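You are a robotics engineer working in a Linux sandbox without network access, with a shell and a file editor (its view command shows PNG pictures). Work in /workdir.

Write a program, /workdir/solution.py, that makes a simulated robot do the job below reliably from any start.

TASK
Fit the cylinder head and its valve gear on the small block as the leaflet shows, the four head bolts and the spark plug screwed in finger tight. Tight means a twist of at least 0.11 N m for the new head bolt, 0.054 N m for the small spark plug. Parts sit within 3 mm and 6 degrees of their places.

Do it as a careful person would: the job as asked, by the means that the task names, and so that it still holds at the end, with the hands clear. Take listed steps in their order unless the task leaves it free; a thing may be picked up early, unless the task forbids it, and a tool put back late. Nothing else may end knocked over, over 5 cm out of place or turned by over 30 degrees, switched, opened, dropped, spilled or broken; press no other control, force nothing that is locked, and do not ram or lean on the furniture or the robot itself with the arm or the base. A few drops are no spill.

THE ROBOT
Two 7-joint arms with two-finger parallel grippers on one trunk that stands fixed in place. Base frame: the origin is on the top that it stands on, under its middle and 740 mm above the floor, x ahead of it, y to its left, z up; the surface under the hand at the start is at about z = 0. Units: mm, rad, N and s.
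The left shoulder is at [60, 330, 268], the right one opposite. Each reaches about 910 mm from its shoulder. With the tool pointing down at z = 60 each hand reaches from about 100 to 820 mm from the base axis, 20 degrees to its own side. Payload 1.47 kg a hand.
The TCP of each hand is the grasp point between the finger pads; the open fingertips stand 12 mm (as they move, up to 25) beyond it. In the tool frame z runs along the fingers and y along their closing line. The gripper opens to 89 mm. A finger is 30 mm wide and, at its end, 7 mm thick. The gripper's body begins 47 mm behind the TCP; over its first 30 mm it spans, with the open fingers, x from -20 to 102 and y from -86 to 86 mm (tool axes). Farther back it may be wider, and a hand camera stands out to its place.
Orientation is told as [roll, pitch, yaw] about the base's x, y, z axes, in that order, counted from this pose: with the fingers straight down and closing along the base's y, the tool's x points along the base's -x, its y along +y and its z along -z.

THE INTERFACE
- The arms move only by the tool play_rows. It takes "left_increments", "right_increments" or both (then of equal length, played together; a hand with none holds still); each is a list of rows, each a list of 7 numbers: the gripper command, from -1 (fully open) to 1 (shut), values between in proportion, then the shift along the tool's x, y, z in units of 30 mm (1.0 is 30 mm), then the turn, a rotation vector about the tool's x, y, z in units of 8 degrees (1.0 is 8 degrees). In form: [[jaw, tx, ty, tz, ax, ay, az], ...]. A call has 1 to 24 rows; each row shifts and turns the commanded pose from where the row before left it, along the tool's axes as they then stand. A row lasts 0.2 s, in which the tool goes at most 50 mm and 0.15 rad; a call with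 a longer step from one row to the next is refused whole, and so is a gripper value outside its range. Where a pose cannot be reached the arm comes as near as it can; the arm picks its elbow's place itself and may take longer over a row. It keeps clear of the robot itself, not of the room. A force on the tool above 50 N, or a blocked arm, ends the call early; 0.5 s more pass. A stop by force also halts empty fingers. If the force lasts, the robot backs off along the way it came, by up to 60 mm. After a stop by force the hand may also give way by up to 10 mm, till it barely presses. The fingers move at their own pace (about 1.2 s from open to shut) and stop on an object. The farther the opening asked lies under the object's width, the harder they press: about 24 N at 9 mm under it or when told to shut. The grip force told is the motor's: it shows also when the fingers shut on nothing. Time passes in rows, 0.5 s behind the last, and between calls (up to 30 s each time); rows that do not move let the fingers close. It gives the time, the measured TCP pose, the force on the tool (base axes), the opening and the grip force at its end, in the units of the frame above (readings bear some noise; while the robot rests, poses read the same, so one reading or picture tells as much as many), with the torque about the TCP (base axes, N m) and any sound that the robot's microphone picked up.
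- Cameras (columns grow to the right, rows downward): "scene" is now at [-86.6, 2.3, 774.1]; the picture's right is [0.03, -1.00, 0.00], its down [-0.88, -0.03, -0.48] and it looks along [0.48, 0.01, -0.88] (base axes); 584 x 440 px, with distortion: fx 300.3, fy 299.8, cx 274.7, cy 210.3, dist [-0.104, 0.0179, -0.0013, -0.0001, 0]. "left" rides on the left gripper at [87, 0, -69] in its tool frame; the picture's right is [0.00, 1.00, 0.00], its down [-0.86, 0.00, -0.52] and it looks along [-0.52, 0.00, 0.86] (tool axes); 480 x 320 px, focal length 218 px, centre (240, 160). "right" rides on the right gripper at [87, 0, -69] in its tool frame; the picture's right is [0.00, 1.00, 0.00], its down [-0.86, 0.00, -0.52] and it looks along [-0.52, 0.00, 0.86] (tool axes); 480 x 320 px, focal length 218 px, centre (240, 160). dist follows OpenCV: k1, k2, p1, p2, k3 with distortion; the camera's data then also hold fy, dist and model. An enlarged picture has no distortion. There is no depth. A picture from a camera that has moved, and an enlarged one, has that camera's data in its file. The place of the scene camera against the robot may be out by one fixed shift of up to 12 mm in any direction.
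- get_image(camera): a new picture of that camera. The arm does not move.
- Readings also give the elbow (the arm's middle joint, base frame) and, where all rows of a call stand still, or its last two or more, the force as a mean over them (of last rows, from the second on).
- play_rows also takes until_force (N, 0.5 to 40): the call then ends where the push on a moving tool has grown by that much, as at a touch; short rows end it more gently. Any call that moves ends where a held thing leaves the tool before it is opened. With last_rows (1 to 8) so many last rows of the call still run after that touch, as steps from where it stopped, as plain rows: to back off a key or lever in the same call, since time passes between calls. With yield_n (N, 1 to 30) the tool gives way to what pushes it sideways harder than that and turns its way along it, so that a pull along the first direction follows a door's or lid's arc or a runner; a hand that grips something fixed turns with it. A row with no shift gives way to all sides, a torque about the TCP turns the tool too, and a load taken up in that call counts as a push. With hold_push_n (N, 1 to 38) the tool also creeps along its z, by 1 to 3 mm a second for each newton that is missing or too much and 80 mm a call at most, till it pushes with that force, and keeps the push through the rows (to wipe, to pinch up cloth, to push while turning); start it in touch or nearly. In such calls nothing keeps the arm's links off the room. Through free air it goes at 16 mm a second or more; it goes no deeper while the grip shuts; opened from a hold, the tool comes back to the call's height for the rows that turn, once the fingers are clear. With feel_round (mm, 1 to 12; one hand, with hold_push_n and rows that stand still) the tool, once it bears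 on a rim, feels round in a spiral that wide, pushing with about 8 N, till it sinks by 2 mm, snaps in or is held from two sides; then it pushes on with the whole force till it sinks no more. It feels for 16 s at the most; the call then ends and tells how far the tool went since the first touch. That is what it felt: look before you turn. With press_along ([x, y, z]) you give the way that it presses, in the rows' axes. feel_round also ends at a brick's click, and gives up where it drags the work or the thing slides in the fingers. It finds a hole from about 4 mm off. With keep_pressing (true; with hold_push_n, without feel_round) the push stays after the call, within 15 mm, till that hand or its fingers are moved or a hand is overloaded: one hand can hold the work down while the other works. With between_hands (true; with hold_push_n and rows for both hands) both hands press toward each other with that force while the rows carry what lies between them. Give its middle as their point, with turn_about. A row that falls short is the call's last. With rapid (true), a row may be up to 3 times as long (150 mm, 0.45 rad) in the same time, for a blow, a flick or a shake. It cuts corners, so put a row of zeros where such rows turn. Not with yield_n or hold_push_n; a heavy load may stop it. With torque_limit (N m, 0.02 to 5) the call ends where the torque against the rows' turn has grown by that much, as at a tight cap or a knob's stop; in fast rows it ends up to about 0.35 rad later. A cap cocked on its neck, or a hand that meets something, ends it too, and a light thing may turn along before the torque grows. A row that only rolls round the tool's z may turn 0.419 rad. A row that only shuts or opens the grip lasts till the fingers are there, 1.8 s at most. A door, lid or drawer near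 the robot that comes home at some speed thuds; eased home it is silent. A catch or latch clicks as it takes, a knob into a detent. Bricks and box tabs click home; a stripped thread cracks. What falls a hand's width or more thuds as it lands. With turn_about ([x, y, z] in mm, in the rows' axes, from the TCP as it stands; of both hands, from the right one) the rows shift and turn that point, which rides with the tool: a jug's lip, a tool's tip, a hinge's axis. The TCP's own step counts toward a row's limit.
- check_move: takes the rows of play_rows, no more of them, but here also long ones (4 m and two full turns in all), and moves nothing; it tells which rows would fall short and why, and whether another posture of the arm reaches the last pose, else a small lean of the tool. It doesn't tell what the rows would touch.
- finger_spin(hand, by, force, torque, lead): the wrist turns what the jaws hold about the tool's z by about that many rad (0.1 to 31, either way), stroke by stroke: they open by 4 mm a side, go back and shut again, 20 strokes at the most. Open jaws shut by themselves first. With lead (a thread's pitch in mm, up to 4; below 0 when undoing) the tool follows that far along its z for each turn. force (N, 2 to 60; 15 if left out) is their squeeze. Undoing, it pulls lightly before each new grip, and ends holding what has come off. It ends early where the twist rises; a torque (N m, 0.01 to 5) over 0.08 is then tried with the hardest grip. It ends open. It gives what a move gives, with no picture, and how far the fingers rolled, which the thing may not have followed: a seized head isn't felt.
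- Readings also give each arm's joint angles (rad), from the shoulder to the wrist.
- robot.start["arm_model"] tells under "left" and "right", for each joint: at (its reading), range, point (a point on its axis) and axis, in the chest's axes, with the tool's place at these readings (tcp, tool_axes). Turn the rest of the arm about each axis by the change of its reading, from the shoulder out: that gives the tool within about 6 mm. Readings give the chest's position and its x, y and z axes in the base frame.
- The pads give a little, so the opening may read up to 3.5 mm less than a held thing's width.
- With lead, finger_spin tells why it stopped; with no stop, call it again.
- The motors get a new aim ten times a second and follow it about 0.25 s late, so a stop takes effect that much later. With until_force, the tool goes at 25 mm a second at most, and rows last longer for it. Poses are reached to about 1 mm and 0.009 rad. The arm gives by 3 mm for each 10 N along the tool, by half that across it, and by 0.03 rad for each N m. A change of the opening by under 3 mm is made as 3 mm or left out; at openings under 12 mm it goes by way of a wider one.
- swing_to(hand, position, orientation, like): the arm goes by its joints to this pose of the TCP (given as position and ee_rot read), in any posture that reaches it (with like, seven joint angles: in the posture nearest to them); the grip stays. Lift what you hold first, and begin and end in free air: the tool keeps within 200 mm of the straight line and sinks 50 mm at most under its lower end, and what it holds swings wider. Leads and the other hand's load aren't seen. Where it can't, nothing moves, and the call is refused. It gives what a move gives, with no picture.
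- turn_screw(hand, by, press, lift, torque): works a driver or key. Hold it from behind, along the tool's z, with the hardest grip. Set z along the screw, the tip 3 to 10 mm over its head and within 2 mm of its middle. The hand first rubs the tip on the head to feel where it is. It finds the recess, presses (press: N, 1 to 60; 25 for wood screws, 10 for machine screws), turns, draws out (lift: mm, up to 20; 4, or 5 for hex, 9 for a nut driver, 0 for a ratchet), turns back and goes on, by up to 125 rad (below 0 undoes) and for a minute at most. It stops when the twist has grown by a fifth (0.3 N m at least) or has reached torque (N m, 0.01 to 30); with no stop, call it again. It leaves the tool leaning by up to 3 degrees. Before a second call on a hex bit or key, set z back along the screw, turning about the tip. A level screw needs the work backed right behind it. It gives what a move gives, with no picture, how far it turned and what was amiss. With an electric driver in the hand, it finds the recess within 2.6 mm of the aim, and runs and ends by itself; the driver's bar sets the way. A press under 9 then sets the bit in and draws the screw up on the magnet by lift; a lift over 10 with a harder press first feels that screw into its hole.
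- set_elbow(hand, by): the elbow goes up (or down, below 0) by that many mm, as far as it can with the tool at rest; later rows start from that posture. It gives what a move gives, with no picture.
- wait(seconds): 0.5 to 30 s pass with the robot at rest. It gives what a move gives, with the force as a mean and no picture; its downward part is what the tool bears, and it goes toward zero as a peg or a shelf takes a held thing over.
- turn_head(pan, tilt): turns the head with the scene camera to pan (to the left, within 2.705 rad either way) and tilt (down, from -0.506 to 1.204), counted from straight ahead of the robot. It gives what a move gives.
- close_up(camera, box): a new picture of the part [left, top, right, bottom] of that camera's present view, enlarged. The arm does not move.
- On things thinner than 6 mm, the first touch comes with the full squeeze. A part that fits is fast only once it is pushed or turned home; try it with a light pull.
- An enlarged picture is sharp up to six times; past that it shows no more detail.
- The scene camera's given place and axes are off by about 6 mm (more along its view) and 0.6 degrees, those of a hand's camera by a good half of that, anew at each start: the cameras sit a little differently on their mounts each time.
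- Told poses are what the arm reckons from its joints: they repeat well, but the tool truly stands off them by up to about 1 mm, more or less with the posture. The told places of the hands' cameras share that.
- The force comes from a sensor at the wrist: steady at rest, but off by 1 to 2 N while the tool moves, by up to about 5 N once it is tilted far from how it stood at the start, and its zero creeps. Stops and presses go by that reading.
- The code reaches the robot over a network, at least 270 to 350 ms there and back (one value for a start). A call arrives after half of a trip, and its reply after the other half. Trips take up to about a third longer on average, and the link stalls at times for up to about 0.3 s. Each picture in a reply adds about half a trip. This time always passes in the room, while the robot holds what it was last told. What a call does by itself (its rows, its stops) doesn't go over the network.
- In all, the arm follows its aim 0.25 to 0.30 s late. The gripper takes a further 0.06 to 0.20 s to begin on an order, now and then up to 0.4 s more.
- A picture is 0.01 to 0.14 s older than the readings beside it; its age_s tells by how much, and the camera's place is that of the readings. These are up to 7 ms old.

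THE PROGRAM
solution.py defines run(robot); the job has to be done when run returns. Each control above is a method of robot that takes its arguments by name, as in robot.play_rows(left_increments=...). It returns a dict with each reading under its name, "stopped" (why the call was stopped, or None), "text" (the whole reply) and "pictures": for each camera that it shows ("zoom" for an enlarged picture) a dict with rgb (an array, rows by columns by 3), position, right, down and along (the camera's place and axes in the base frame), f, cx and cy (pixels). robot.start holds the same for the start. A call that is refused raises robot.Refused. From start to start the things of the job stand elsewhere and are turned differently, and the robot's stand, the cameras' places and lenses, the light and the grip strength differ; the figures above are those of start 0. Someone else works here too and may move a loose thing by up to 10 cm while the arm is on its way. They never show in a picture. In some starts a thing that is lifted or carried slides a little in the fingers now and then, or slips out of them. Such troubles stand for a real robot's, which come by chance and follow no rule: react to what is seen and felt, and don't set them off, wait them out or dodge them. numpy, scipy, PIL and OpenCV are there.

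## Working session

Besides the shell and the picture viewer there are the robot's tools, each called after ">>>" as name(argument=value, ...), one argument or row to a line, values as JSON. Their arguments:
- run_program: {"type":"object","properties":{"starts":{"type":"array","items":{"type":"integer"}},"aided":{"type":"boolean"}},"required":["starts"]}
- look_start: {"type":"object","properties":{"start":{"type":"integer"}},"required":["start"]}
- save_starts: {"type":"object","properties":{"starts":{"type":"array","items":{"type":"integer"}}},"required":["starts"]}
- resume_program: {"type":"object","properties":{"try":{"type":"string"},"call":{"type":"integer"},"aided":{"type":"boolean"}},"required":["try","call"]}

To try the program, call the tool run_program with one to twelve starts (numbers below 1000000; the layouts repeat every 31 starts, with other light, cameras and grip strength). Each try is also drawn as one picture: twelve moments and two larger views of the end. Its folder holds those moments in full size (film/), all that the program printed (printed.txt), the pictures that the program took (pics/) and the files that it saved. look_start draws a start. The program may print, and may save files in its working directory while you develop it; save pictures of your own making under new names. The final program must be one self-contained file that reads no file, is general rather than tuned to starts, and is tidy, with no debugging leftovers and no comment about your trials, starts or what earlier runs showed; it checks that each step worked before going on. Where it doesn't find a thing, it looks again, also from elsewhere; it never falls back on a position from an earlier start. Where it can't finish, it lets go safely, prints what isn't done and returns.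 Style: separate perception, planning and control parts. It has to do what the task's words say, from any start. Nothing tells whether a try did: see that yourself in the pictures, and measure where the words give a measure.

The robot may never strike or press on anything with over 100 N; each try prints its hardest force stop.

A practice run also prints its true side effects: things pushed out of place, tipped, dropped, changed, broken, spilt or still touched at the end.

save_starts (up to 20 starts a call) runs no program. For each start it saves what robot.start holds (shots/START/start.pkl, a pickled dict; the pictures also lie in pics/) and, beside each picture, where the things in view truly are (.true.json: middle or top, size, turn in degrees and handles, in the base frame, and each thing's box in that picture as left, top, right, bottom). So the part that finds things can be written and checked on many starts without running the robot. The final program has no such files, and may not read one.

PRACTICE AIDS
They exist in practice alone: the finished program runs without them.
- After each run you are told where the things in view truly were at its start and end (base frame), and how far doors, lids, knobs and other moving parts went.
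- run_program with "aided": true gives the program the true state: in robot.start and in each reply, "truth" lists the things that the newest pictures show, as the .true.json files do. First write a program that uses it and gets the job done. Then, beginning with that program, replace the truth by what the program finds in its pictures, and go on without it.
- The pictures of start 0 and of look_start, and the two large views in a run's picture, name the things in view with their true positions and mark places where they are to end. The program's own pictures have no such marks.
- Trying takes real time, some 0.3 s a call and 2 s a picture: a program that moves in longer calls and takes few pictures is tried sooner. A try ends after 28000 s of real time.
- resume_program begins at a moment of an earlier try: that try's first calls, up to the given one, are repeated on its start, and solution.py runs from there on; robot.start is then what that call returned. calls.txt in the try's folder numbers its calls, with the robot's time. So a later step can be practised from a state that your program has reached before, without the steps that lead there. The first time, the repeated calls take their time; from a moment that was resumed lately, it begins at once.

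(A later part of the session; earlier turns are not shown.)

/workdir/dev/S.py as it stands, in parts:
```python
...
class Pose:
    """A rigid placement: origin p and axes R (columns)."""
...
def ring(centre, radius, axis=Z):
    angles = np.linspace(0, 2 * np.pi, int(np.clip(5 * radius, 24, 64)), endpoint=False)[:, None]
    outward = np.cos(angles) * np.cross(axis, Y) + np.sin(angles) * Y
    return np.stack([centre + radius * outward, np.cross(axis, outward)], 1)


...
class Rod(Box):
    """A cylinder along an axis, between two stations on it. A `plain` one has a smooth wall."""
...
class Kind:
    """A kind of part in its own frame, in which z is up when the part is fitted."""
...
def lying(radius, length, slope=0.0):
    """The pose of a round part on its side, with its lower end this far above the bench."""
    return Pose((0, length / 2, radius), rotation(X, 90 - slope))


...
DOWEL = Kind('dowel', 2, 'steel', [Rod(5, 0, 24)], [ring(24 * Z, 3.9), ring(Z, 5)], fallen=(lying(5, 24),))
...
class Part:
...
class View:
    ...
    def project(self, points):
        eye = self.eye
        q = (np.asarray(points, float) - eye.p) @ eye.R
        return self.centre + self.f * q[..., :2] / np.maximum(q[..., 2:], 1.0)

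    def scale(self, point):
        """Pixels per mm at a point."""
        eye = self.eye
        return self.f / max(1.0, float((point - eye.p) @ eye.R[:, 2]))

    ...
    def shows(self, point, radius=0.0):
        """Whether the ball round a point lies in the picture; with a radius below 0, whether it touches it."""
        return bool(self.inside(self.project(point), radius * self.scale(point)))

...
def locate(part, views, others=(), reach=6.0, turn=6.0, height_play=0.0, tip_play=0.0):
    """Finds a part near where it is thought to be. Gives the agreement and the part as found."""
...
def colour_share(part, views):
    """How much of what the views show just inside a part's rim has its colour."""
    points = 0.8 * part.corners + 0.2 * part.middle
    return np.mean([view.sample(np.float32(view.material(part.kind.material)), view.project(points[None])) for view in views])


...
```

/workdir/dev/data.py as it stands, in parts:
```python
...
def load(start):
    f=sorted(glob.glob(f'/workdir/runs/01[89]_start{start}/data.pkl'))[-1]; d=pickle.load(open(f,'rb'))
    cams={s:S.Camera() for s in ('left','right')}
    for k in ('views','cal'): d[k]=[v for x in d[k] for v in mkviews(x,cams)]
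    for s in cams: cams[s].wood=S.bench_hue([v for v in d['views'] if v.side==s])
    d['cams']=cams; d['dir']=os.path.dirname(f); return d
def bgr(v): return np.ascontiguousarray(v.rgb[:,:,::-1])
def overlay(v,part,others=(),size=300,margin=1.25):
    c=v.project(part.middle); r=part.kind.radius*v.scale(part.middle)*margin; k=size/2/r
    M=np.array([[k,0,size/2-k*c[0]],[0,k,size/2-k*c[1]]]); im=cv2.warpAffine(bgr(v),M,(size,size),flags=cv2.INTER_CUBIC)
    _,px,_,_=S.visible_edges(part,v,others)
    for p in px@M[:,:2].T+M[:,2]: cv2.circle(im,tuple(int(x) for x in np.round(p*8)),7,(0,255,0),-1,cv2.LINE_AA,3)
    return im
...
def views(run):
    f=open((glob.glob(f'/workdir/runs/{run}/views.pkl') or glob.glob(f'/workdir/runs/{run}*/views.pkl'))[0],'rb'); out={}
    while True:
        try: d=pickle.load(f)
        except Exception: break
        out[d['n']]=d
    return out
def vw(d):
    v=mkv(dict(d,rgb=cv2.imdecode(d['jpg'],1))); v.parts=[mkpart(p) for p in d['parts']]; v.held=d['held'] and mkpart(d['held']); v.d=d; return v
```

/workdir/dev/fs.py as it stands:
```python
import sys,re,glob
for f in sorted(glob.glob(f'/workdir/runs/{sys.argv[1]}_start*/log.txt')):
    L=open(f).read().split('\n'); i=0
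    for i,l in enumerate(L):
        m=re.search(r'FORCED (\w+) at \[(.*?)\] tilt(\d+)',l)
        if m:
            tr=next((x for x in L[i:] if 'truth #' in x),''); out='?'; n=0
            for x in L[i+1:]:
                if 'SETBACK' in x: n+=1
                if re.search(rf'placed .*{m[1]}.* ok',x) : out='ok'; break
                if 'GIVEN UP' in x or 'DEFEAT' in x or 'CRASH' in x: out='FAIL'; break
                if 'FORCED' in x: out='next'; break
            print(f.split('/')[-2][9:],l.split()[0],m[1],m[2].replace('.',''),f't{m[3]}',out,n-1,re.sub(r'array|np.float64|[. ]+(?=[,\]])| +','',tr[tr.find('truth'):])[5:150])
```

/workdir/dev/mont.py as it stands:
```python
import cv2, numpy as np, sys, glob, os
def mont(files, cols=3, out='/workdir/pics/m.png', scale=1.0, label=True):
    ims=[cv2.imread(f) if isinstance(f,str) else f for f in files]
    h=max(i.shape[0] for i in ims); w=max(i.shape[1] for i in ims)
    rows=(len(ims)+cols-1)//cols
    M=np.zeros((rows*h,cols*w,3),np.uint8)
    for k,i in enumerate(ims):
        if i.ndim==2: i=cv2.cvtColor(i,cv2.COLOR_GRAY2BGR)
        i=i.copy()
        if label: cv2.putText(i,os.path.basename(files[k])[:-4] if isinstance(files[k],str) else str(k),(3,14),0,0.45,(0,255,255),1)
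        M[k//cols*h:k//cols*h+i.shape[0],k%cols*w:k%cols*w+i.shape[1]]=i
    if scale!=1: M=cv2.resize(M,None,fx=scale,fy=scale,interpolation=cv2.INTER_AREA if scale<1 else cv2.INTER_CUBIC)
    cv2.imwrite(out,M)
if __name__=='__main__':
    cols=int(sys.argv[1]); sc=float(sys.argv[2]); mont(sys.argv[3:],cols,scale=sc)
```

```bash
cd /workdir; python3 dev/data.py dev/x_log.py; python3 dev/fs.py 032 | cut -c1-170; tail -n 12 runs/032_start34/log.txt | cut -c1-220; tail -n 8 runs/032_start40/log.txt | cut -c1-220; cat runs/032_start34/printed.txt | tail -20
```

```text
18 140 dowel 288  65 127 t0 ok 0 #72[((323,-44,20),0)]believed[(([325,-44,20]),(1.0)),(([107,48,5]),(0.0))]
18 2450 gasket 284  30 126 t0 ok 0 #1441[((324,82,63),61)]believed[]
18 2587 spring  458 -216  125 t0 FAIL 4 #1476[((285,43,104),1),((488,-202,8),90)]believed[(([490,-202,9]),(0.0))]
33 134 dowel 398 -37 127 t0 ok 0 #72[((428,192,12),0),((344,-151,5),90)]believed[(([428,190,12]),(1.0)),(([346,-154,5]),(0.0))]
33 2294 spring 219 -26 125 t0 ok 0 #1375[((606,-74,11),0),((253,-43,8),90)]believed[(([606,-73,11]),(1.0))]
33 2689 tappet 294 153 167 t0 ok 0 #1558[((275,150,16),0),((336,194,110),0)]believed[(([274,151,12]),(1.0))]
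33 2767 camshaft 336 181 181 t1 FAIL 0 #1588[((356,285,54),42)]believed[]
34 135 dowel 407  44 126 t0 ok 0 #75[((477,-49,5),90),((356,-309,12),0)]believed[(([355,-309,12]),(1.0))]
34 713 head 322  25 148 t0 ? 0 #402[((315,21,105),0)]believed[]
36 179 dowel  32 178 214 t24 ok 2 #79[]believed[(([-13,355,5]),(0.0))]
36 474 spring 236 244 162 t0 ok 0 #211[((352,244,8),90),((308,192,11),0)]believed[(([308,193,11]),(1.0)),(([353,245,9]),(0.0))]
36 608 tappet 236 244 162 t0 ok 0 #250[((385,194,8),0),((236,244,110),0)]believed[(([386,195,8]),(1.0))]
36 825 cap 261 200 178 t0 next 0 #327[((236,270,135),0),((357,216,9),90)]believed[(([357,217,9]),(0.0))]
36 913 cap 233 -40 122 t0 ok 0 #349[((236,270,135),0),((211,-92,7),0)]believed[(([212,-91,7]),(1.0))]
36 976 washer 280 226 169 t0 ok 0 #371[((335,161,2),0),((304,17,16),0),((309,-24,16),0),((314,-66,16),0)]believed[(([310,-24,16]),(1.0)),(([314,-66,16]),(1.0)),(([304,18,
36 1123 bolt 331 184 165 t1 ok 0 #411[((385,86,49),0),((359,231,7),86),((388,-10,49),0),((389,-58,49),0)]believed[(([385,87,48]),(1.0)),(([390,-57,48]),(1.0)),(([388,-9,4
36 1269 plug 212 206 232 t12 ok 0 #454[]believed[]
38 327 spring 227 329 125 t19 ok 4 #117[((286,244,105),0)]believed[(([151,415,9]),(0.0))]
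38 488 tappet 395 235 123 t0 ok 0 #156[((186,265,8),0),((470,192,11),90)]believed[(([186,265,8]),(1.0)),(([470,192,11]),(0.0))]
38 863 cap 287 268 184 t0 ok 0 #259[]believed[(([90,580,7]),(1.0))]
38 1242 bolt 305 267 216 t0 ok 0 #416[((447,59,49),0),((358,220,7),86)]believed[(([441,-85,48]),(1.0)),(([443,-37,48]),(1.0)),(([448,58,48]),(1.0)),(([359,219,8]),(0.1))]
39 137 dowel 370  26 127 t0 ok 0 #75[((432,-110,12),0),((299,22,92),0)]believed[(([433,-110,12]),(1.0)),(([299,23,92]),(1.0))]
39 312 head 234   8 141 t10 ok 0 #128[((194,32,23),0)]believed[(([195,32,23]),(1.0))]
39 465 tappet 162 -87 126 t9 next 0 #171[((335,-6,110),0),((96,-72,8),180)]believed[(([96,-71,8]),(1.0))]
39 496 tappet 264 -27 143 t0 ok 0 #183[((335,-6,110),0),((218,-26,8),180)]believed[(([218,-25,8]),(1.0))]
39 731 cap 371  80 184 t0 ok 0 #257[((350,140,9),90),((406,422,7),0)]believed[(([407,423,7]),(1.0)),(([351,140,9]),(0.0))]
39 2463 bolt  397 -125  173 t0 ok 0 #1207[((489,-209,49),0),((489,-256,49),0)]believed[(([488,-207,48]),(1.0)),(([489,-255,48]),(1.0)),(([403,-128,7]),(0.1))]
39 2609 plug 309 -18 232 t0 ok 2 #1252[]believed[(([276,8,16]),(0.0))]
40 135 dowel 321 175 128 t0 ok 2 #75[((489,137,12),31),((80,-144,12),0)]believed[(([80,-144,12]),(1.0))]
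40 732 head 264 205 141 t8 ? 0 
43 135 dowel 427  52 127 t0 ok 0 #72[((483,124,12),0),((503,50,5),90)]believed[(([484,124,12]),(1.0)),(([504,50,5]),(0.0))]
43 285 gasket 335  80 125 t0 FAIL 0 #118[((339,85,92),10)]believed[]
43 786 head 283 124 147 t0 FAIL 0 #420[((212,268,23),180)]believed[]
45 140 dowel 196 -53 127 t0 ok 2 #72[((549,-326,12),0)]believed[(([129,-94,5]),(0.0))]
45 853 head 214  15 138 t0 FAIL 0 #487[((197,47,31),11)]believed[]
46 203 gasket 461 190 116 t0 ok 0 #88[((462,189,15),0)]believed[(([461,190,15]),(1.0))]
46 326 spring 271   9 163 t0 ok 0 #125[((336,-6,105),0),((157,83,8),90)]believed[(([158,84,9]),(0.0))]
46 439 tappet  560 -249  213 t0 next 0 #154[((566,-245,8),0),((499,-113,8),0)]believed[(([499,-112,8]),(1.0)),(([566,-244,8]),(1.0))]
46 472 tappet 362 -18 163 t0 ok 0 #166[((412,-50,8),0),((499,-113,8),0)]believed[(([499,-112,8]),(1.0)),(([412,-50,8]),(1.0))]
46 576 camshaft 349 265 139 t3 ok 0 #201[((395,291,17),78)]believed[(([394,292,17]),(1.0))]
46 668 cap 477 274 122 t0 ok 0 #235[((488,311,7),0),((98,153,7),0)]believed[(([97,154,7]),(1.0)),(([487,312,7]),(1.0))]
46 732 cap 243 -11 157 t0 ok 0 #257[((335,18,135),0),((225,3,7),0)]believed[(([224,4,7]),(1.0))]
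46 986 bolt 386 -78 215 t0 ok 0 #321[((438,-39,7),86)]believed[(([487,-226,48]),(1.0)),(([439,-39,7]),(0.1))]
46 1108 plug  305 -151  151 t12 FAIL 1 #352[]believed[]
47 234 head 244  20 149 t0 ok 1 #97[((173,83,23),0)]believed[(([173,83,23]),(1.0))]
47 353 spring  398 -133  124 t0 ok 0 #137[((335,-6,105),0),((406,-150,11),0)]believed[(([406,-150,11]),(1.0))]
47 448 tappet  482 -135  224 t7 FAIL 9 #164[((428,-150,11),90),((335,-5,110),0)]believed[(([427,-150,11]),(0.0))]
47 2026 cap 466 233 122 t0 next 1 #1094[((479,288,7),0),((475,284,21),0)]believed[(([479,289,7]),(1.0))]
47 2118 cap 333  78 182 t0 ok 2 #1125[((327,108,9),90),((381,130,10),174)]believed[(([380,131,7]),(1.0)),(([326,108,9]),(0.0))]
50 141 dowel  342 -298  127 t0 FAIL 8 #72[((264,-34,12),0),((304,-353,5),90)]believed[(([264,-34,12]),(1.0)),(([393,-41,13]),(0.0))]
50 1517 spring  392 -349  125 t0 ok 0 #830[((383,-372,11),0),((335,45,105),0)]believed[(([381,-372,11]),(1.0))]
50 1601 tappet 405 -40 132 t0 ok 0 #857[((430,-42,11),90),((336,44,110),0)]believed[(([430,-42,11]),(0.0))]
50 1708 camshaft 443 392 149 t30 ok 0 #889[((305,389,20),156)]believed[(([303,389,17]),(1.0))]
50 1869 cap 391 227 123 t0 ok 0 #954[((227,419,7),0),((392,281,21),0)]believed[(([228,419,7]),(1.0))]
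 711   867 1504   lifted #391 head [197.4 -53.   52.1] w30.7 F[ 0.2  0.6 -6.3] true[ 0.6  1.  -0.1] t0
 713   874 1509 FORCED head at [322.  25. 148.] tilt0
 713   874 1509 SETBACK the head slipped out of the fingers
 735   898 1824 WORK #402 [((315, 21, 105), 0)] believed []
 735   898 1824 SEEK head [322.  25. 148.] False []
 735   898 1824    truth #402 [((315, 21, 105), 0)] believed []
 742   935 1844   NOT SEEN #405 head true[-19.   -9.3   0. ] t0
 878  1044 2021 SURVEY missing [('head', 1)]
 887  1078 2416 WORK #496 [((315, 21, 105), 0)] believed []
 961  1173 2516 SURVEY missing [('head', 1)]
 970  1198 2819 WORK #547 [((315, 21, 105), 0)] believed []
1106  1338 2978 SURVEY missing [('head', 1)]
 716   957 1827   placed #391 gasket off[-0.2  0.8  0. ] roll0.0 true[-0.6 -0.5  0. ] t0 ok
 720   964 1834   examined #392 head [214.5 274.7  23. ] true[-1.5 -0.7  0. ] t0
 722   964 1836 way head left lean-12 hold0 tw39 open42 g[-5. -0. 49.] crowd0 seat tilt12
 725   968 1839   confirmed #393 [214.5 274.7  23. ] true[-1.5 -0.7  0. ] t0
 728   974 1841   gripped #394 head [214.5 274.6  23. ] w30.8 F[-0.8 -0.9  0.9] true[-1.5 -0.6 -0. ] t0
 730   977 1843   lifted #395 head [215.2 274.2  52.2] w30.8 F[ 0.5 -0.8 -5.8] true[-1.2 -0.2 -0.2] t0
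 732   982 1846 FORCED head at [264. 205. 141.] tilt8
 732   982 1846 SETBACK the head slipped out of the fingers
Trying again: the dowel slipped out of the fingers.
Trying again: the head has moved.
Trying again: the head is not where it was.
Trying again: the head slipped out of the fingers.
```

```bash
cd /workdir; cat dev/slips.py; python3 dev/slips.py | cut -c1-200; ls runs | tail -50 | tr '\n' ' '
```

```text
import re,sys,glob,numpy as np
for f in sorted(glob.glob(f'/workdir/runs/{sys.argv[1]}_start*/log.txt')):
    g=None;n=0
    for l in open(f):
        m=re.search(r'(gripped|lifted|entry) #(\d+) (\w+) .* w([\d.]+) .*true\[(.*?)\] t(\d+)',l)
        if 'slipped' in l: print(f.split('/')[-2],l.strip()[:150])
        if not m:
            if re.search(r'(lifted|entry).*true\?',l) and 'bolt' not in l: print(f.split('/')[-2],l.strip()[:150])
            continue
        d=np.array(m[5].split(),float); t=int(m[6])
        if m[1]=='gripped': g=d;gt=t;n+=1
        if (np.linalg.norm(d)>2.3 or (t>2 and m[3]!='camshaft')): print(f.split('/')[-2],l.strip()[:150])
    print(f.split('/')[-2],n,'picks')
025_start0 025_start1 025_start10 025_start11 025_start12 025_start6 025_start7 025_start8 026_start1 026_start10 026_start14 026_start15 026_start16 026_start18 026_start19 026_start20 026_start3 026_start7 026_start8 026_start9 027_start10 028_start7 029_start10 030_start10 030_start18 030_start19 030_start2 030_start20 030_start3 030_start37 030_start4 030_start42 030_start44 030_start5 030_start7 031_start10 031_start2 031_start3 032_start18 032_start33 032_start34 032_start36 032_start38 032_start39 032_start40 032_start43 032_start45 032_start46 032_start47 032_start50 Traceback (most recent call last):
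  File "/workdir/dev/slips.py", line 2, in <module>
    for f in sorted(glob.glob(f'/workdir/runs/{sys.argv[1]}_start*/log.txt')):
                                               ~~~~~~~~^^^
IndexError: list index out of range
```

```bash
cd /workdir; for s in 18 33 34 40 45 50; do echo "== $s"; awk '/FORCED dowel/{f=1} f{print} /way gasket/{if(f)exit}' runs/032_start$s/log.txt | grep -v "entry\|lifted\|gripped\|lowered" | cut -c1-190 | head -42; done
```

```text
== 18
 140   197  429 FORCED dowel at [288.  65. 127.] tilt0
 140   197  429 SETBACK the dowel slipped out of the fingers
 153   206  458 SEEK dowel [288.  65. 127.] True [array([325., -44.,  20.]), array([107.,  48.,   5.])]
 153   206  458    truth #72 [((323, -44, 20), 0)] believed [(array([325., -44.,  20.]), np.float64(1.0)), (array([107.,  48.,   5.]), np.float64(0.0))]
 157   220  468   examined #73 dowel [323. -44.  20.] true[0. 0. 0.] t0
 159   220  473 way dowel left lean0 hold0 tw-34 open22 g[  0. -11.  39.] crowd19 seat tilt0
 162   226  476   confirmed #74 [323. -44.  20.] true[0. 0. 0.] t0
 182   252  492   placed #80 dowel off[-0.1 -0.   0. ] roll0.0 true[ 0.2 -0.   0. ] t0 ok
 186   281  620   examined #81 dowel [107.7  48.5   5. ] true[ 0.3  1.5 -0. ] t90
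 188   281  771 way dowel left lean0 hold0 tw86 open22 g[ 0. 21. 24.] crowd20 SPOT[164.54  11.11   4.91]
 191   307  772   confirmed #82 [107.7  48.5   5. ] true[ 0.3  1.5 -0. ] t90
 237   401  976 WORK #97 [((159, -1, 5), 90), ((320, 75, 80), 0)] believed []
 237   401  976 SEEK dowel [160.  -0.   5.] False []
 237   401  976    truth #97 [((159, -1, 5), 90), ((320, 75, 80), 0)] believed []
 237   401  976 SETBACK the dowel is not where it was
 373   519 1193 SURVEY missing [('dowel', 1)]
 382   560 1242 WORK #188 [((159, -1, 5), 90), ((320, 75, 80), 0)] believed []
 456   632 1386 SURVEY missing []
 484   710 1645 WORK #248 [((159, -1, 5), 90), ((320, 75, 80), 0)] believed []
 484   710 1645 SEEK dowel [161.  -1.   5.] False []
 484   710 1645    truth #248 [((159, -1, 5), 90), ((320, 75, 80), 0)] believed []
 484   710 1645 SETBACK the dowel is not where it was
 619   822 1843 SURVEY missing [('dowel', 1)]
 628   860 1887 WORK #339 [((159, -1, 5), 90), ((320, 75, 80), 0)] believed []
 702   931 2154 SURVEY missing [('dowel', 1)]
 711   948 2201 WORK #390 [((159, -1, 5), 90), ((320, 75, 80), 0)] believed []
 846  1155 2472 SURVEY missing [('dowel', 1)]
 855  1201 2515 WORK #481 [((159, -1, 5), 90), ((320, 75, 80), 0)] believed []
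 929  1337 2723 SURVEY missing []
 957  1448 2956 WORK #541 [((159, -1, 5), 90), ((320, 75, 80), 0)] believed []
 957  1448 2956 SEEK dowel [162.  -0.   5.] False []
 957  1448 2956    truth #541 [((159, -1, 5), 90), ((320, 75, 80), 0)] believed []
 957  1448 2956 SETBACK the dowel is not where it was
1093  1657 3263 SURVEY missing [('dowel', 1)]
1102  1706 3302 WORK #632 [((159, -1, 5), 90), ((320, 75, 80), 0)] believed []
1176  1823 3458 SURVEY missing [('dowel', 1)]
1185  1869 3498 WORK #683 [((159, -1, 5), 90), ((320, 75, 80), 0)] believed []
1321  2063 3735 SURVEY missing [('dowel', 1)]
1330  2112 3777 WORK #774 [((159, -1, 5), 90), ((320, 75, 80), 0)] believed []
1404  2234 3959 SURVEY missing []
1429  2324 4125 WORK #834 [((159, -1, 5), 90), ((320, 75, 80), 0)] believed []
1429  2324 4125 SEEK dowel [161.  -1.   5.] False []
== 33
 134   196  455 FORCED dowel at [398. -37. 127.] tilt0
 134   196  455 SETBACK the dowel slipped out of the fingers
 147   205  484 SEEK dowel [398. -37. 127.] True [array([428., 190.,  12.]), array([ 346., -154.,    5.])]
 147   205  484    truth #72 [((428, 192, 12), 0), ((344, -151, 5), 90)] believed [(array([428., 190.,  12.]), np.float64(1.0)), (array([ 346., -154.,    5.]), np.float64(0.0))]
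 151   217  490   examined #73 dowel [428.1 190.6  12. ] true[-0.1  1.4  0. ] t0
 153   217  491 way dowel left lean0 hold0 tw21 open22 g[ 0.  0. 39.] crowd0 seat tilt0
 156   222  493   confirmed #74 [428.1 190.6  12. ] true[-0.1  1.4  0. ] t0
 175   248  510   placed #80 dowel off[-0.  -0.1  0. ] roll0.0 true[-0.1  1.3 -0. ] t0 ok
 191   288  683 SEEK dowel [ 346. -154.    5.] True [array([618., -72.,   5.])]
 191   288  683    truth #89 [((370, 225, 80), 0), ((344, -151, 5), 90)] believed [(array([618., -72.,   5.]), np.float64(0.0))]
 191   288  683 SETBACK the dowel is not where it was
 208   339  854 SEEK dowel [618. -72.   5.] True [array([605., -72.,  12.])]
 208   339  854    truth #98 [((370, 225, 80), 0)] believed [(array([605., -72.,  12.]), np.float64(1.0))]
 208   339  854 SETBACK the dowel is not where it was
 226   369  877 SEEK dowel [605. -72.  12.] False []
 226   369  878    truth #107 [((370, 225, 80), 0)] believed []
 226   369  878 SETBACK the dowel is not where it was
 227   369  879    check_move l [] at[615. -38. 271.] STOP=None | left hand would fall short: row 1, 2 (row 1: the arm is stretched; short by 34.0 mm and 0.0 rad; another posture of the arm 
 228   369  879    check_move l [] at[615. -38. 271.] STOP=None | left hand would fall short: row 1, 2 (row 1: the arm is stretched; short by 34.0 mm and 0.0 rad; another posture of the arm 
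 229   369  880    check_move l [] at[615. -38. 271.] STOP=None | left hand would fall short: row 1, 2, 3 (row 1: the arm is stretched; short by 35.0 mm and 0.0 rad; another posture of the a
 230   369  880    check_move l [] at[615. -38. 271.] STOP=None | left hand would fall short: row 1, 2, 3, 4, 5, 6 (row 1: the arm is stretched; short by 35.0 mm and 0.0 rad; another posture
 231   369  881    check_move l [] at[615. -38. 271.] STOP=None | left hand would fall short: row 1 (row 1: the arm is stretched; short by 28.0 mm and 0.0 rad; another posture of the arm rea
 232   369  881    check_move l [] at[615. -38. 271.] STOP=None | left hand would fall short: row 1, 2, 3 (row 1: the arm is stretched; short by 37.0 mm and 0.0 rad; another posture of the a
 233   369  881    check_move l [] at[615. -38. 271.] STOP=None | left hand would fall short: row 1 (row 1: the arm is stretched; short by 27.0 mm and 0.0 rad; another posture of the arm rea
 326   455 1097 SURVEY missing [('gasket', 1), ('dowel', 1)]
 335   498 1148 WORK #170 [((370, 225, 80), 0)] believed []
 410   577 1384 SURVEY missing []
 426   625 1607 SEEK dowel [ 346. -152.    5.] False []
 426   625 1607    truth #227 [((370, 225, 80), 0), ((344, -151, 5), 90)] believed []
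 426   625 1607 SETBACK the dowel is not where it was
 562   748 1822 SURVEY missing [('dowel', 1)]
 571   787 1868 WORK #318 [((370, 225, 80), 0)] believed []
 646   866 2012 SURVEY missing [('dowel', 1)]
 655   898 2176 WORK #369 [((370, 225, 80), 0)] believed []
 790  1077 2449 SURVEY missing [('dowel', 1)]
 799  1124 2503 WORK #460 [((370, 225, 80), 0)] believed []
 874  1254 2696 SURVEY missing []
 890  1312 2918 SEEK dowel [ 346. -152.    5.] False []
 890  1312 2918    truth #517 [((370, 225, 80), 0), ((344, -151, 5), 90)] believed []
 890  1312 2918 SETBACK the dowel is not where it was
1026  1515 3225 SURVEY missing [('dowel', 1)]
1035  1563 3278 WORK #608 [((370, 225, 80), 0)] believed []
== 34
 135   192  432 FORCED dowel at [407.  44. 126.] tilt0
 135   192  432 SETBACK the dowel slipped out of the fingers
 157   219  498 WORK #75 [((477, -49, 5), 90), ((356, -309, 12), 0)] believed [(array([ 355., -309.,   12.]), np.float64(1.0))]
 157   219  498 SEEK dowel [407.  44. 126.] False [array([ 355., -309.,   12.])]
 157   219  498    truth #75 [((477, -49, 5), 90), ((356, -309, 12), 0)] believed [(array([ 355., -309.,   12.]), np.float64(1.0))]
 163   242  510   examined #76 dowel [ 354.7 -308.6   12. ] true[ 1.3 -0.4  0. ] t0
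 165   242  513 way dowel right lean0 hold0 tw11 open22 g[ 0.  0. 39.] crowd0 seat tilt0
 168   246  515   confirmed #77 [ 354.7 -308.6   12. ] true[ 1.3 -0.4  0. ] t0
 188   274  533   placed #83 dowel off[0.2 0.2 0. ] roll0.0 true[ 0.9 -0.2  0. ] t0 ok
 324   382  754 SURVEY missing [('dowel', 1)]
 333   420  798 WORK #174 [((477, -49, 5), 90), ((370, 75, 80), 0)] believed []
 407   488  890 SURVEY missing [('dowel', 1)]
 416   515  939 WORK #225 [((477, -49, 5), 90), ((370, 75, 80), 0)] believed []
 552   630 1152 SURVEY missing [('dowel', 1)]
 561   671 1216 WORK #316 [((477, -49, 5), 90), ((370, 75, 80), 0)] believed []
 635   746 1351 SURVEY missing [('dowel', 1)]
 644   778 1405 WORK #367 [((477, -49, 5), 90), ((370, 75, 80), 0)] believed []
 644   778 1405 DEFEAT no dowel is in sight
 644   778 1405 GIVEN UP dowel [((477, -49, 5), 90), ((370, 75, 80), 0)]
 648   790 1412   examined #368 gasket [393.6 241.9  15. ] true[0.4 0.1 0. ] t0
 650   790 1413 way gasket right lean0 hold0 tw10 open35 g[  0. -33.  22.] crowd0 seat tilt0
== 40
 135   196  429 FORCED dowel at [321. 175. 128.] tilt0
 135   196  429 SETBACK the dowel slipped out of the fingers
 157   225  480 WORK #75 [((489, 137, 12), 31), ((80, -144, 12), 0)] believed [(array([  80., -144.,   12.]), np.float64(1.0))]
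 157   225  480 SEEK dowel [321. 175. 128.] False [array([  80., -144.,   12.])]
 157   225  480    truth #75 [((489, 137, 12), 31), ((80, -144, 12), 0)] believed [(array([  80., -144.,   12.]), np.float64(1.0))]
 162   234  486   placed #78 dowel off[-1.1  4.   0. ] roll0.0 true? AGAIN
 166   251  550   examined #79 dowel [324.9 173.6  80. ] true?
 168   251  618 way dowel left lean0 hold0 tw0 open22 g[ 0.  0. 39.] crowd14 SPOT[520. 480.   0.]
 171   267  620 SETBACK the dowel has moved
 175   282  700   examined #81 dowel [324.8 173.2  80. ] true?
 177   282  780 way dowel left lean0 hold0 tw0 open22 g[ 0.  0. 39.] crowd14 SPOT[520. 480.   0.]
 180   298  782   confirmed #82 [324.8 173.2  80. ] true?
 185   307  785 SETBACK the fingers missed the dowel
 198   316  823 SEEK dowel [325. 173.  80.] True [array([  80., -144.,   12.]), array([227., 203.,  13.])]
 198   316  823    truth #90 [((489, 137, 12), 31), ((80, -144, 12), 0)] believed [(array([  80., -144.,   12.]), np.float64(1.0)), (array([227., 203.,  13.]), np.float64(0.0))]
 204   339  830   examined #91 dowel [  79.7 -143.8   12. ] true[ 0.3 -0.2  0. ] t0
 206   339  832 way dowel right lean0 hold0 tw6 open22 g[ 0.  6. 39.] crowd0 seat tilt0
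 209   345  834   confirmed #92 [  79.7 -143.8   12. ] true[ 0.3 -0.2  0. ] t0
 230   374  848   placed #98 dowel off[0.1 0.3 0. ] roll0.0 true[-0.  -0.2  0. ] t0 ok
 233   387  853 SETBACK no way to take the dowel
 368   495 1057 SURVEY missing [('dowel', 1)]
 377   534 1108 WORK #189 [((489, 137, 12), 31), ((320, 175, 80), 0)] believed []
 452   611 1267 SURVEY missing [('dowel', 1)]
 461   646 1311 WORK #240 [((489, 137, 12), 31), ((320, 175, 80), 0)] believed []
 596   762 1536 SURVEY missing [('dowel', 1)]
 605   804 1585 WORK #331 [((489, 137, 12), 31), ((320, 175, 80), 0)] believed []
 680   879 1754 SURVEY missing [('dowel', 1)]
 689   913 1798 WORK #382 [((489, 137, 12), 31), ((320, 175, 80), 0)] believed []
 689   913 1798 DEFEAT no dowel is in sight
 689   913 1798 GIVEN UP dowel [((489, 137, 12), 31), ((320, 175, 80), 0)]
 693   927 1804   examined #383 gasket [377.1 336.7  15. ] true[-1.1 -0.7  0. ] t0
 695   927 1805 way gasket left lean0 hold1 tw-107 open35 g[ 0. 33. 22.] crowd0 seat tilt0
== 45
 140   206  421 FORCED dowel at [196. -53. 127.] tilt0
 140   206  421 SETBACK the dowel slipped out of the fingers
 153   215  451 SEEK dowel [196. -53. 127.] True [array([129., -94.,   5.])]
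 153   215  451    truth #72 [((549, -326, 12), 0)] believed [(array([129., -94.,   5.]), np.float64(0.0))]
 157   248  562   examined #73 dowel [128.  -95.2   5. ] true[-0.  -0.8 -0. ] t90
 159   248  681 way dowel right lean0 hold0 tw-37 open22 g[ 0. 21. 19.] crowd16 SPOT[418.3   -8.12   4.91]
 162   274  685 SETBACK the dowel has moved
 178   307  833 SEEK dowel [128. -95.   5.] False []
 178   307  833    truth #83 [((128, -96, 5), 90), ((549, -326, 12), 0)] believed []
 178   307  833 SETBACK the dowel is not where it was
 313   426 1037 SURVEY missing [('dowel', 1)]
 320   470 1051   examined #172 dowel [ 549.8 -326.5   12. ] true[-0.8  0.5  0. ] t0
 322   470 1057 way dowel right lean0 hold0 tw-89 open22 g[  0. -11.  39.] crowd6 seat tilt0
 325   477 1059   confirmed #173 [ 549.8 -326.5   12. ] true[-0.8  0.5  0. ] t0
 347   511 1076   placed #179 dowel off[0.1 0.2 0. ] roll0.0 true[-1.1 -0.1  0. ] t0 ok
 421   578 1215 SURVEY missing [('dowel', 1)]
 430   611 1262 WORK #230 [((320, -25, 80), 0)] believed []
 566   734 1484 SURVEY missing [('dowel', 1)]
 575   775 1535 WORK #321 [((128, -96, 5), 90), ((320, -25, 80), 0)] believed []
 649   849 1682 SURVEY missing [('dowel', 1)]
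 658   881 1734 WORK #372 [((320, -25, 80), 0)] believed []
 794  1004 1937 SURVEY missing [('dowel', 1)]
 803  1044 1989 WORK #463 [((128, -96, 5), 90), ((320, -25, 80), 0)] believed []
 803  1044 1989 DEFEAT no dowel is in sight
 803  1044 1989 GIVEN UP dowel [((128, -96, 5), 90), ((320, -25, 80), 0)]
 807  1056 1994   examined #464 gasket [386.9 169.2  15. ] true[-0.9 -0.2  0. ] t0
 809  1056 1996 way gasket right lean0 hold0 tw26 open35 g[  0. -33.  22.] crowd0 seat tilt0
== 50
 141   204  459 FORCED dowel at [ 342. -298.  127.] tilt0
 141   204  459 SETBACK the dowel slipped out of the fingers
 154   213  492 SEEK dowel [ 342. -298.  127.] True [array([264., -34.,  12.]), array([393., -41.,  13.])]
 154   213  492    truth #72 [((264, -34, 12), 0), ((304, -353, 5), 90)] believed [(array([264., -34.,  12.]), np.float64(1.0)), (array([393., -41.,  13.]), np.float64(0.0))]
 158   226  501   examined #73 dowel [263.9 -34.4  12. ] true[0.1 0.4 0. ] t0
 160   226  504 way dowel right lean0 hold0 tw-57 open22 g[-11.   0.  39.] crowd1 seat tilt0
 163   231  506   confirmed #74 [263.9 -34.4  12. ] true[0.1 0.4 0. ] t0
 179   254  522   placed #80 dowel off[-5.4  3.1  9.9] roll0.0 true[-2.4 -5.  -9.9] t0 AGAIN
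 183   267  574   examined #81 dowel [371.2  77.   89.9] true[-1.2 -2.  -9.9] t0
 185   267  621 way dowel right lean0 hold0 tw-8 open22 g[-5.  1. 39.] crowd0 SPOT[160. 100.   0.]
 188   279  624   confirmed #82 [373.9  79.5  91.1] true[ -3.9  -4.5 -11.1] t0
 193   288  627 SETBACK the fingers missed the dowel
 215   318  736 WORK #93 [((370, 75, 80), 0)] believed [(array([393., -41.,  13.]), np.float64(0.0))]
 215   318  736 SEEK dowel [374.  79.  91.] False [array([393., -41.,  13.])]
 215   318  736    truth #93 [((370, 75, 80), 0)] believed [(array([393., -41.,  13.]), np.float64(0.0))]
 218   334  744 SETBACK no way to take the dowel
 353   441  896 SURVEY missing [('dowel', 1)]
 374   510 1145 SEEK dowel [ 304. -353.    5.] False []
 374   510 1145    truth #190 [((370, 75, 80), 0), ((304, -353, 5), 90)] believed []
 374   510 1145 SETBACK the dowel is not where it was
 449   585 1294 SURVEY missing [('dowel', 1)]
 465   634 1548 SEEK dowel [ 304. -352.    5.] True [array([ 432., -273.,    5.])]
 465   634 1549    truth #247 [((370, 75, 80), 0), ((304, -353, 5), 90)] believed [(array([ 432., -273.,    5.]), np.float64(0.0))]
 465   634 1549 SETBACK the dowel is not where it was
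 469   671 1757   examined #248 dowel [ 431.1 -272.5    5. ] true?
 471   671 1937 way dowel right lean0 hold0 tw82 open22 g[ 0. 21. 30.] crowd640 SPOT[160.46 111.99   4.91]
 474   705 1940 SETBACK the dowel has moved
 478   739 2248   examined #250 dowel [ 430.9 -272.9    5. ] true?
 480   739 2461 way dowel right lean12 hold0 tw-99 open22 g[ 0. 23. 24.] crowd630 SPOT[159.52  88.01   4.91]
 484   779 2464   confirmed #251 [ 430.9 -272.9    5. ] true?
 485   781 2465    play_rows r ['until_force'] at[ 431. -284.   56.] STOP=stopped in row 3 (right hand): the force on the tool changed by as much as was asked; the commanded pose now lies on
 486   782 2465 SETBACK the fingers met something
 491   819 2615   examined #252 dowel [ 431.1 -272.5    5. ] true?
 493   819 2855 way dowel right lean0 hold0 tw82 open22 g[ 0. 21. 30.] crowd639 SPOT[160.46 111.99   4.91]
 496   854 2856   confirmed #253 [ 431.1 -272.5    5. ] true?
 498   857 2858    play_rows r ['until_force'] at[ 430. -290.   38.] STOP=stopped in row 6 (right hand): the force on the tool changed by as much as was asked; the commanded pose now lies on
 499   859 2858 SETBACK the fingers met something
 507   911 2987   examined #254 dowel [ 432.4 -273.7    5. ] true?
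 511   926 2995 SETBACK no way to take the dowel
 511   926 2995 DEFEAT the dowel could not be fitted
 511   926 2995 GIVEN UP dowel [((370, 75, 80), 0)]
 646  1033 3233 SURVEY missing [('dowel', 1)]
```

```bash
cd /workdir; for r in 024 025 026 030 031; do python3 dev/slips.py $r | grep slipped | cut -c1-120; done; cat > dev/t40.py <<'E'
from data import *
from S import *
ims=[]
for run,pos in (('032_start18',(159,-1,5)),('032_start33',(344,-151,5)),('032_start34',(477,-49,5)),('032_start45',(128,-96,5)),('032_start50',(304,-353,5)),('032_start40',(489,137,12))):
    V=views(run); n=0
    for k,d in V.items():
        if k<66: continue
        v=vw(d)
        if v.shows(np.array(pos,float),12) and n<6:
            p=Part(DOWEL,Pose(np.array(pos)-12*Z)); c=v.project(p.middle); r=22*v.scale(p.middle); kk=110/r
            M=np.array([[kk,0,110-kk*c[0]],[0,kk,110-kk*c[1]]]); im=cv2.warpAffine(bgr(v),M,(220,220),flags=cv2.INTER_CUBIC)
            cv2.putText(im,f"{run[9:]} #{k} {d['who'][1]} {v.scale(p.middle):.1f}",(2,12),0,.4,(0,255,255),1); ims.append(im); n+=1
        if k>260: break
    ims+=[np.zeros((220,220,3),np.uint8)]*(6-n)
cv2.imwrite('/workdir/pics/m.png',np.vstack([np.hstack(ims[i:i+6]) for i in range(0,len(ims),6)]))
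E
python3 dev/t40.py
```

```text
024_start0 588   833 1104 SETBACK the bolt slipped out of the fingers
024_start8 601   859  980 SETBACK the bolt slipped out of the fingers
024_start8 679   974 1053 SETBACK the bolt slipped out of the fingers
026_start15 373   546  741 SETBACK the camshaft slipped out of the fingers
026_start16 579   840 1011 SETBACK the washer slipped out of the fingers
026_start16 793  1783 1544 SETBACK the plug slipped out of the fingers
026_start19 384   539  736 SETBACK the camshaft slipped out of the fingers
026_start19 419   613  859 SETBACK the camshaft slipped out of the fingers
030_start19 327   464  612 SETBACK the tappet slipped out of the fingers
030_start19 735  1121 1415 SETBACK the washer slipped out of the fingers
030_start37 511   770  876 SETBACK the cap slipped out of the fingers
030_start37 628   953 1065 SETBACK the washer slipped out of the fingers
030_start42 412   505  632 SETBACK the spring slipped out of the fingers
030_start42 434   593  946 SETBACK the spring slipped out of the fingers
030_start42 848  1317 1851 SETBACK the washer slipped out of the fingers
030_start44 536   846 1138 SETBACK the cap slipped out of the fingers
030_start44 701  1111 1620 SETBACK the bolt slipped out of the fingers
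```

View /workdir/pics/m.png

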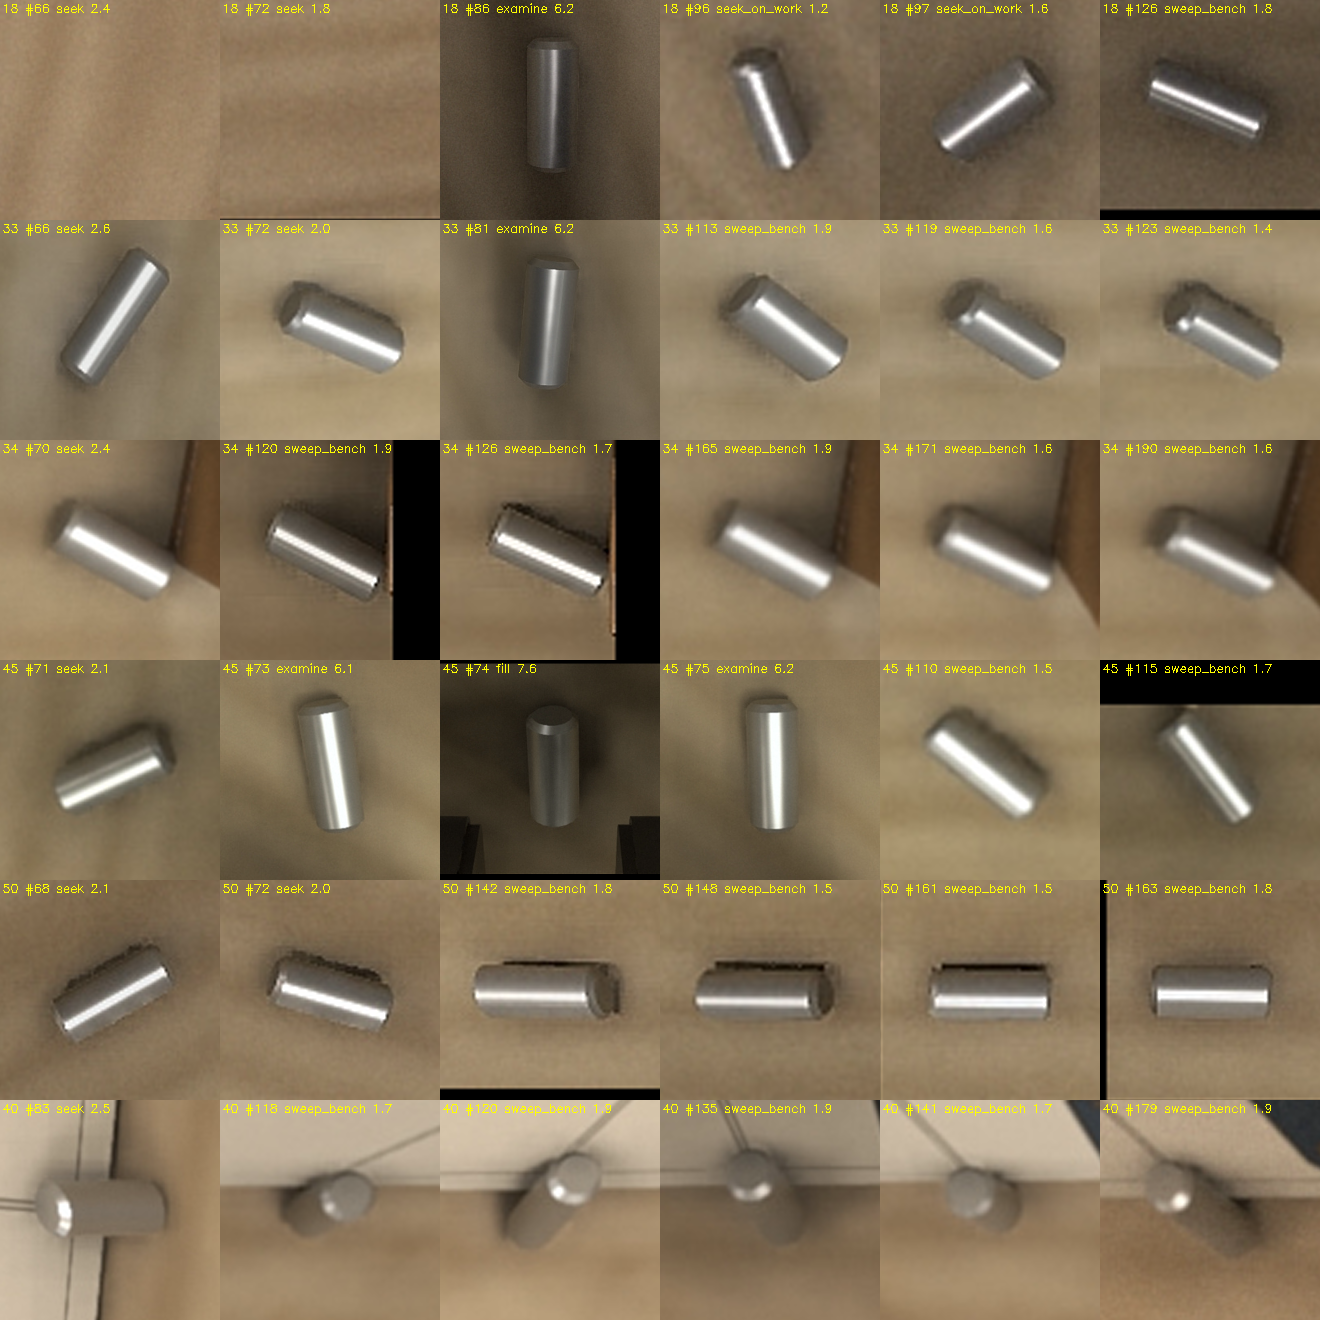

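```bash
cd /workdir; cat > dev/t41.py <<'E'
from data import *
from S import *
import pickle
C=[]
for run,pos in (('032_start18',(159,-1,5)),('032_start33',(344,-151,5)),('032_start34',(477,-49,5)),('032_start45',(128,-96,5)),('032_start50',(304,-353,5)),('032_start43',(503,50,5))):
    V=views(run); n=0
    for k,d in V.items():
        if k<66: continue
        tr=[t for t in d['truth'] if 'dowel' in t['name'] and np.linalg.norm(np.array(t['centre'])-pos)<3]
        v=vw(d)
        if tr and v.shows(np.array(pos,float),12) and (n<5 or d['who'][1] in('examine','fill') and n<8):
            C.append((run,k,d,tr[0])); n+=1
pickle.dump(C,open('/tmp/dowels.pkl','wb')); print(C[0][3])
E
python3 dev/t41.py; cat > dev/t42.py <<'E'
from data import *
from S import *
C=pickle.load(open('/tmp/dowels.pkl','rb'))
D2=Kind('dowel', 2, 'steel', [Rod(5, 1, 23),Rod(3.9,0,24,plain=False)], [ring(24 * Z, 3.9), ring(Z, 5)], fallen=(lying(5, 24),), under_edges=(ring(0*Z,3.9),ring(23*Z,5)))
D3=Kind('dowel', 2, 'steel', [Rod(5, 1, 23),Rod(3.9,0,24,plain=False)], [ring(24 * Z, 3.9), ring(0*Z,3.9)], fallen=(lying(5, 24),))
ims=[]
for run,k,d,t in C:
    v=vw(d); out=[]
    for K in (DOWEL,D2,D3):
        p=Part(K,Pose(np.array(t['centre'])*[1,1,0])@K.fallen[0])
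        s,q=locate(p,[v],[],3,90); out.append(round(s,2))
        if K is DOWEL: q0=q
    print(run,k,d['who'][1],out,round(colour_share(q0,[v]),2),(q0.middle-t['centre']).round(1))
    if d['who'][1] in('examine','fill'): ims.append(overlay(v,q0,size=260,margin=1.5))
ims+=[np.zeros_like(ims[0])]*(-len(ims)%5)
cv2.imwrite('/workdir/pics/m.png',np.vstack([np.hstack(ims[i:i+5]) for i in range(0,len(ims),5)]))
E
python3 dev/t42.py
```

```text
{'name': 'head dowel', 'centre': [159.0, -1.0, 5.0], 'size': [10.0, 10.0, 24.0], 'yaw': -22.0, 'tilt': 90, 'foot_top_z': [-2.0, 12.0]}
032_start18 86 examine [0.36, 0.32, 0.5] 0.56 [2.6 0.1 0. ]
032_start18 96 seek_on_work [0.41, 0.36, 0.47] 0.48 [2.1 1.5 0. ]
032_start18 97 seek_on_work [0.4, 0.34, 0.56] 0.46 [-0.5  2.7  0. ]
032_start18 177 sweep_bench [0.4, 0.36, 0.53] 0.55 [2.8 0.8 0. ]
032_start18 187 seek_on_work [0.45, 0.44, 0.62] 0.56 [ 2.1 -0.4  0. ]
032_start18 237 examine [0.45, 0.4, 0.41] 0.62 [ 2.4 -0.2  0. ]
032_start18 530 examine [0.38, 0.35, 0.55] 0.51 [2.9 0.3 0. ]
032_start18 823 examine [0.33, 0.45, 0.55] 0.58 [ 3.2 -0.5  0. ]
032_start33 72 seek [0.47, 0.46, 0.55] 0.5 [ 1.6 -1.5  0. ]
032_start33 81 examine [0.45, 0.43, 0.47] 0.87 [-0.2 -1.5  0. ]
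032_start33 119 sweep_bench [0.56, 0.53, 0.6] 0.59 [ 0.8 -1.8  0. ]
032_start33 123 sweep_bench [0.36, 0.48, 0.58] 0.5 [-0.  -1.6  0. ]
032_start33 163 sweep_bench [0.53, 0.49, 0.62] 0.46 [ 2.8 -0.6  0. ]
032_start33 219 examine [0.44, 0.38, 0.41] 0.71 [ 0.6 -2.7  0. ]
032_start33 509 examine [0.36, 0.37, 0.47] 0.9 [-0.2 -1.4  0. ]
032_start33 799 examine [0.4, 0.34, 0.39] 0.74 [ 0.7 -2.2  0. ]
032_start34 70 seek [0.4, 0.31, 0.44] 0.69 [0.1 0.9 0. ]
032_start34 120 sweep_bench [0.48, 0.45, 0.58] 0.53 [2.5 0.5 0. ]
032_start34 126 sweep_bench [0.32, 0.41, 0.59] 0.34 [ 3.3 -0.7  0. ]
032_start34 165 sweep_bench [0.4, 0.33, 0.41] 0.64 [-0.7  0.6  0. ]
032_start34 171 sweep_bench [0.42, 0.4, 0.53] 0.43 [ 2.9 -0.3  0. ]
032_start45 73 examine [0.43, 0.39, 0.56] 0.73 [0.6 1.2 0. ]
032_start45 74 fill [0.58, 0.67, 0.8] 0.5 [2.4 1.2 0. ]
032_start45 75 examine [0.41, 0.36, 0.51] 0.64 [0.2 1.9 0. ]
032_start45 115 sweep_bench [0.28, 0.27, 0.38] 0.48 [-1.1  3.6  0. ]
032_start45 119 sweep_bench [0.44, 0.43, 0.56] 0.41 [-0.1  3.9  0. ]
032_start50 68 seek [0.36, 0.41, 0.36] 0.62 [0.7 1.  0. ]
032_start50 72 seek [0.46, 0.4, 0.52] 0.55 [1.8 0.9 0. ]
032_start50 161 sweep_bench [0.54, 0.5, 0.65] 0.68 [0.2 0.9 0. ]
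032_start50 177 sweep_bench [0.47, 0.46, 0.51] 0.39 [1.8 1.3 0. ]
032_start50 182 examine [0.36, 0.28, 0.35] 0.54 [-3.3  1.   0. ]
032_start50 239 examine [0.41, 0.39, 0.46] 0.75 [-1.  2.  0.]
032_start50 485 examine [0.36, 0.29, 0.35] 0.73 [-2.2  0.4  0. ]
032_start50 542 examine [0.4, 0.38, 0.47] 0.85 [-1.   1.3  0. ]
032_start43 67 seek [0.48, 0.45, 0.44] 0.84 [0.5 0.1 0. ]
032_start43 81 examine [0.54, 0.51, 0.59] 0.96 [-0.4  0.3  0. ]
032_start43 82 fill [0.79, 0.73, 0.78] 0.65 [ 0.4 -0.2  0. ]
032_start43 83 _rise [0.62, 0.51, 0.68] 0.44 [0.6 0.5 0. ]
```

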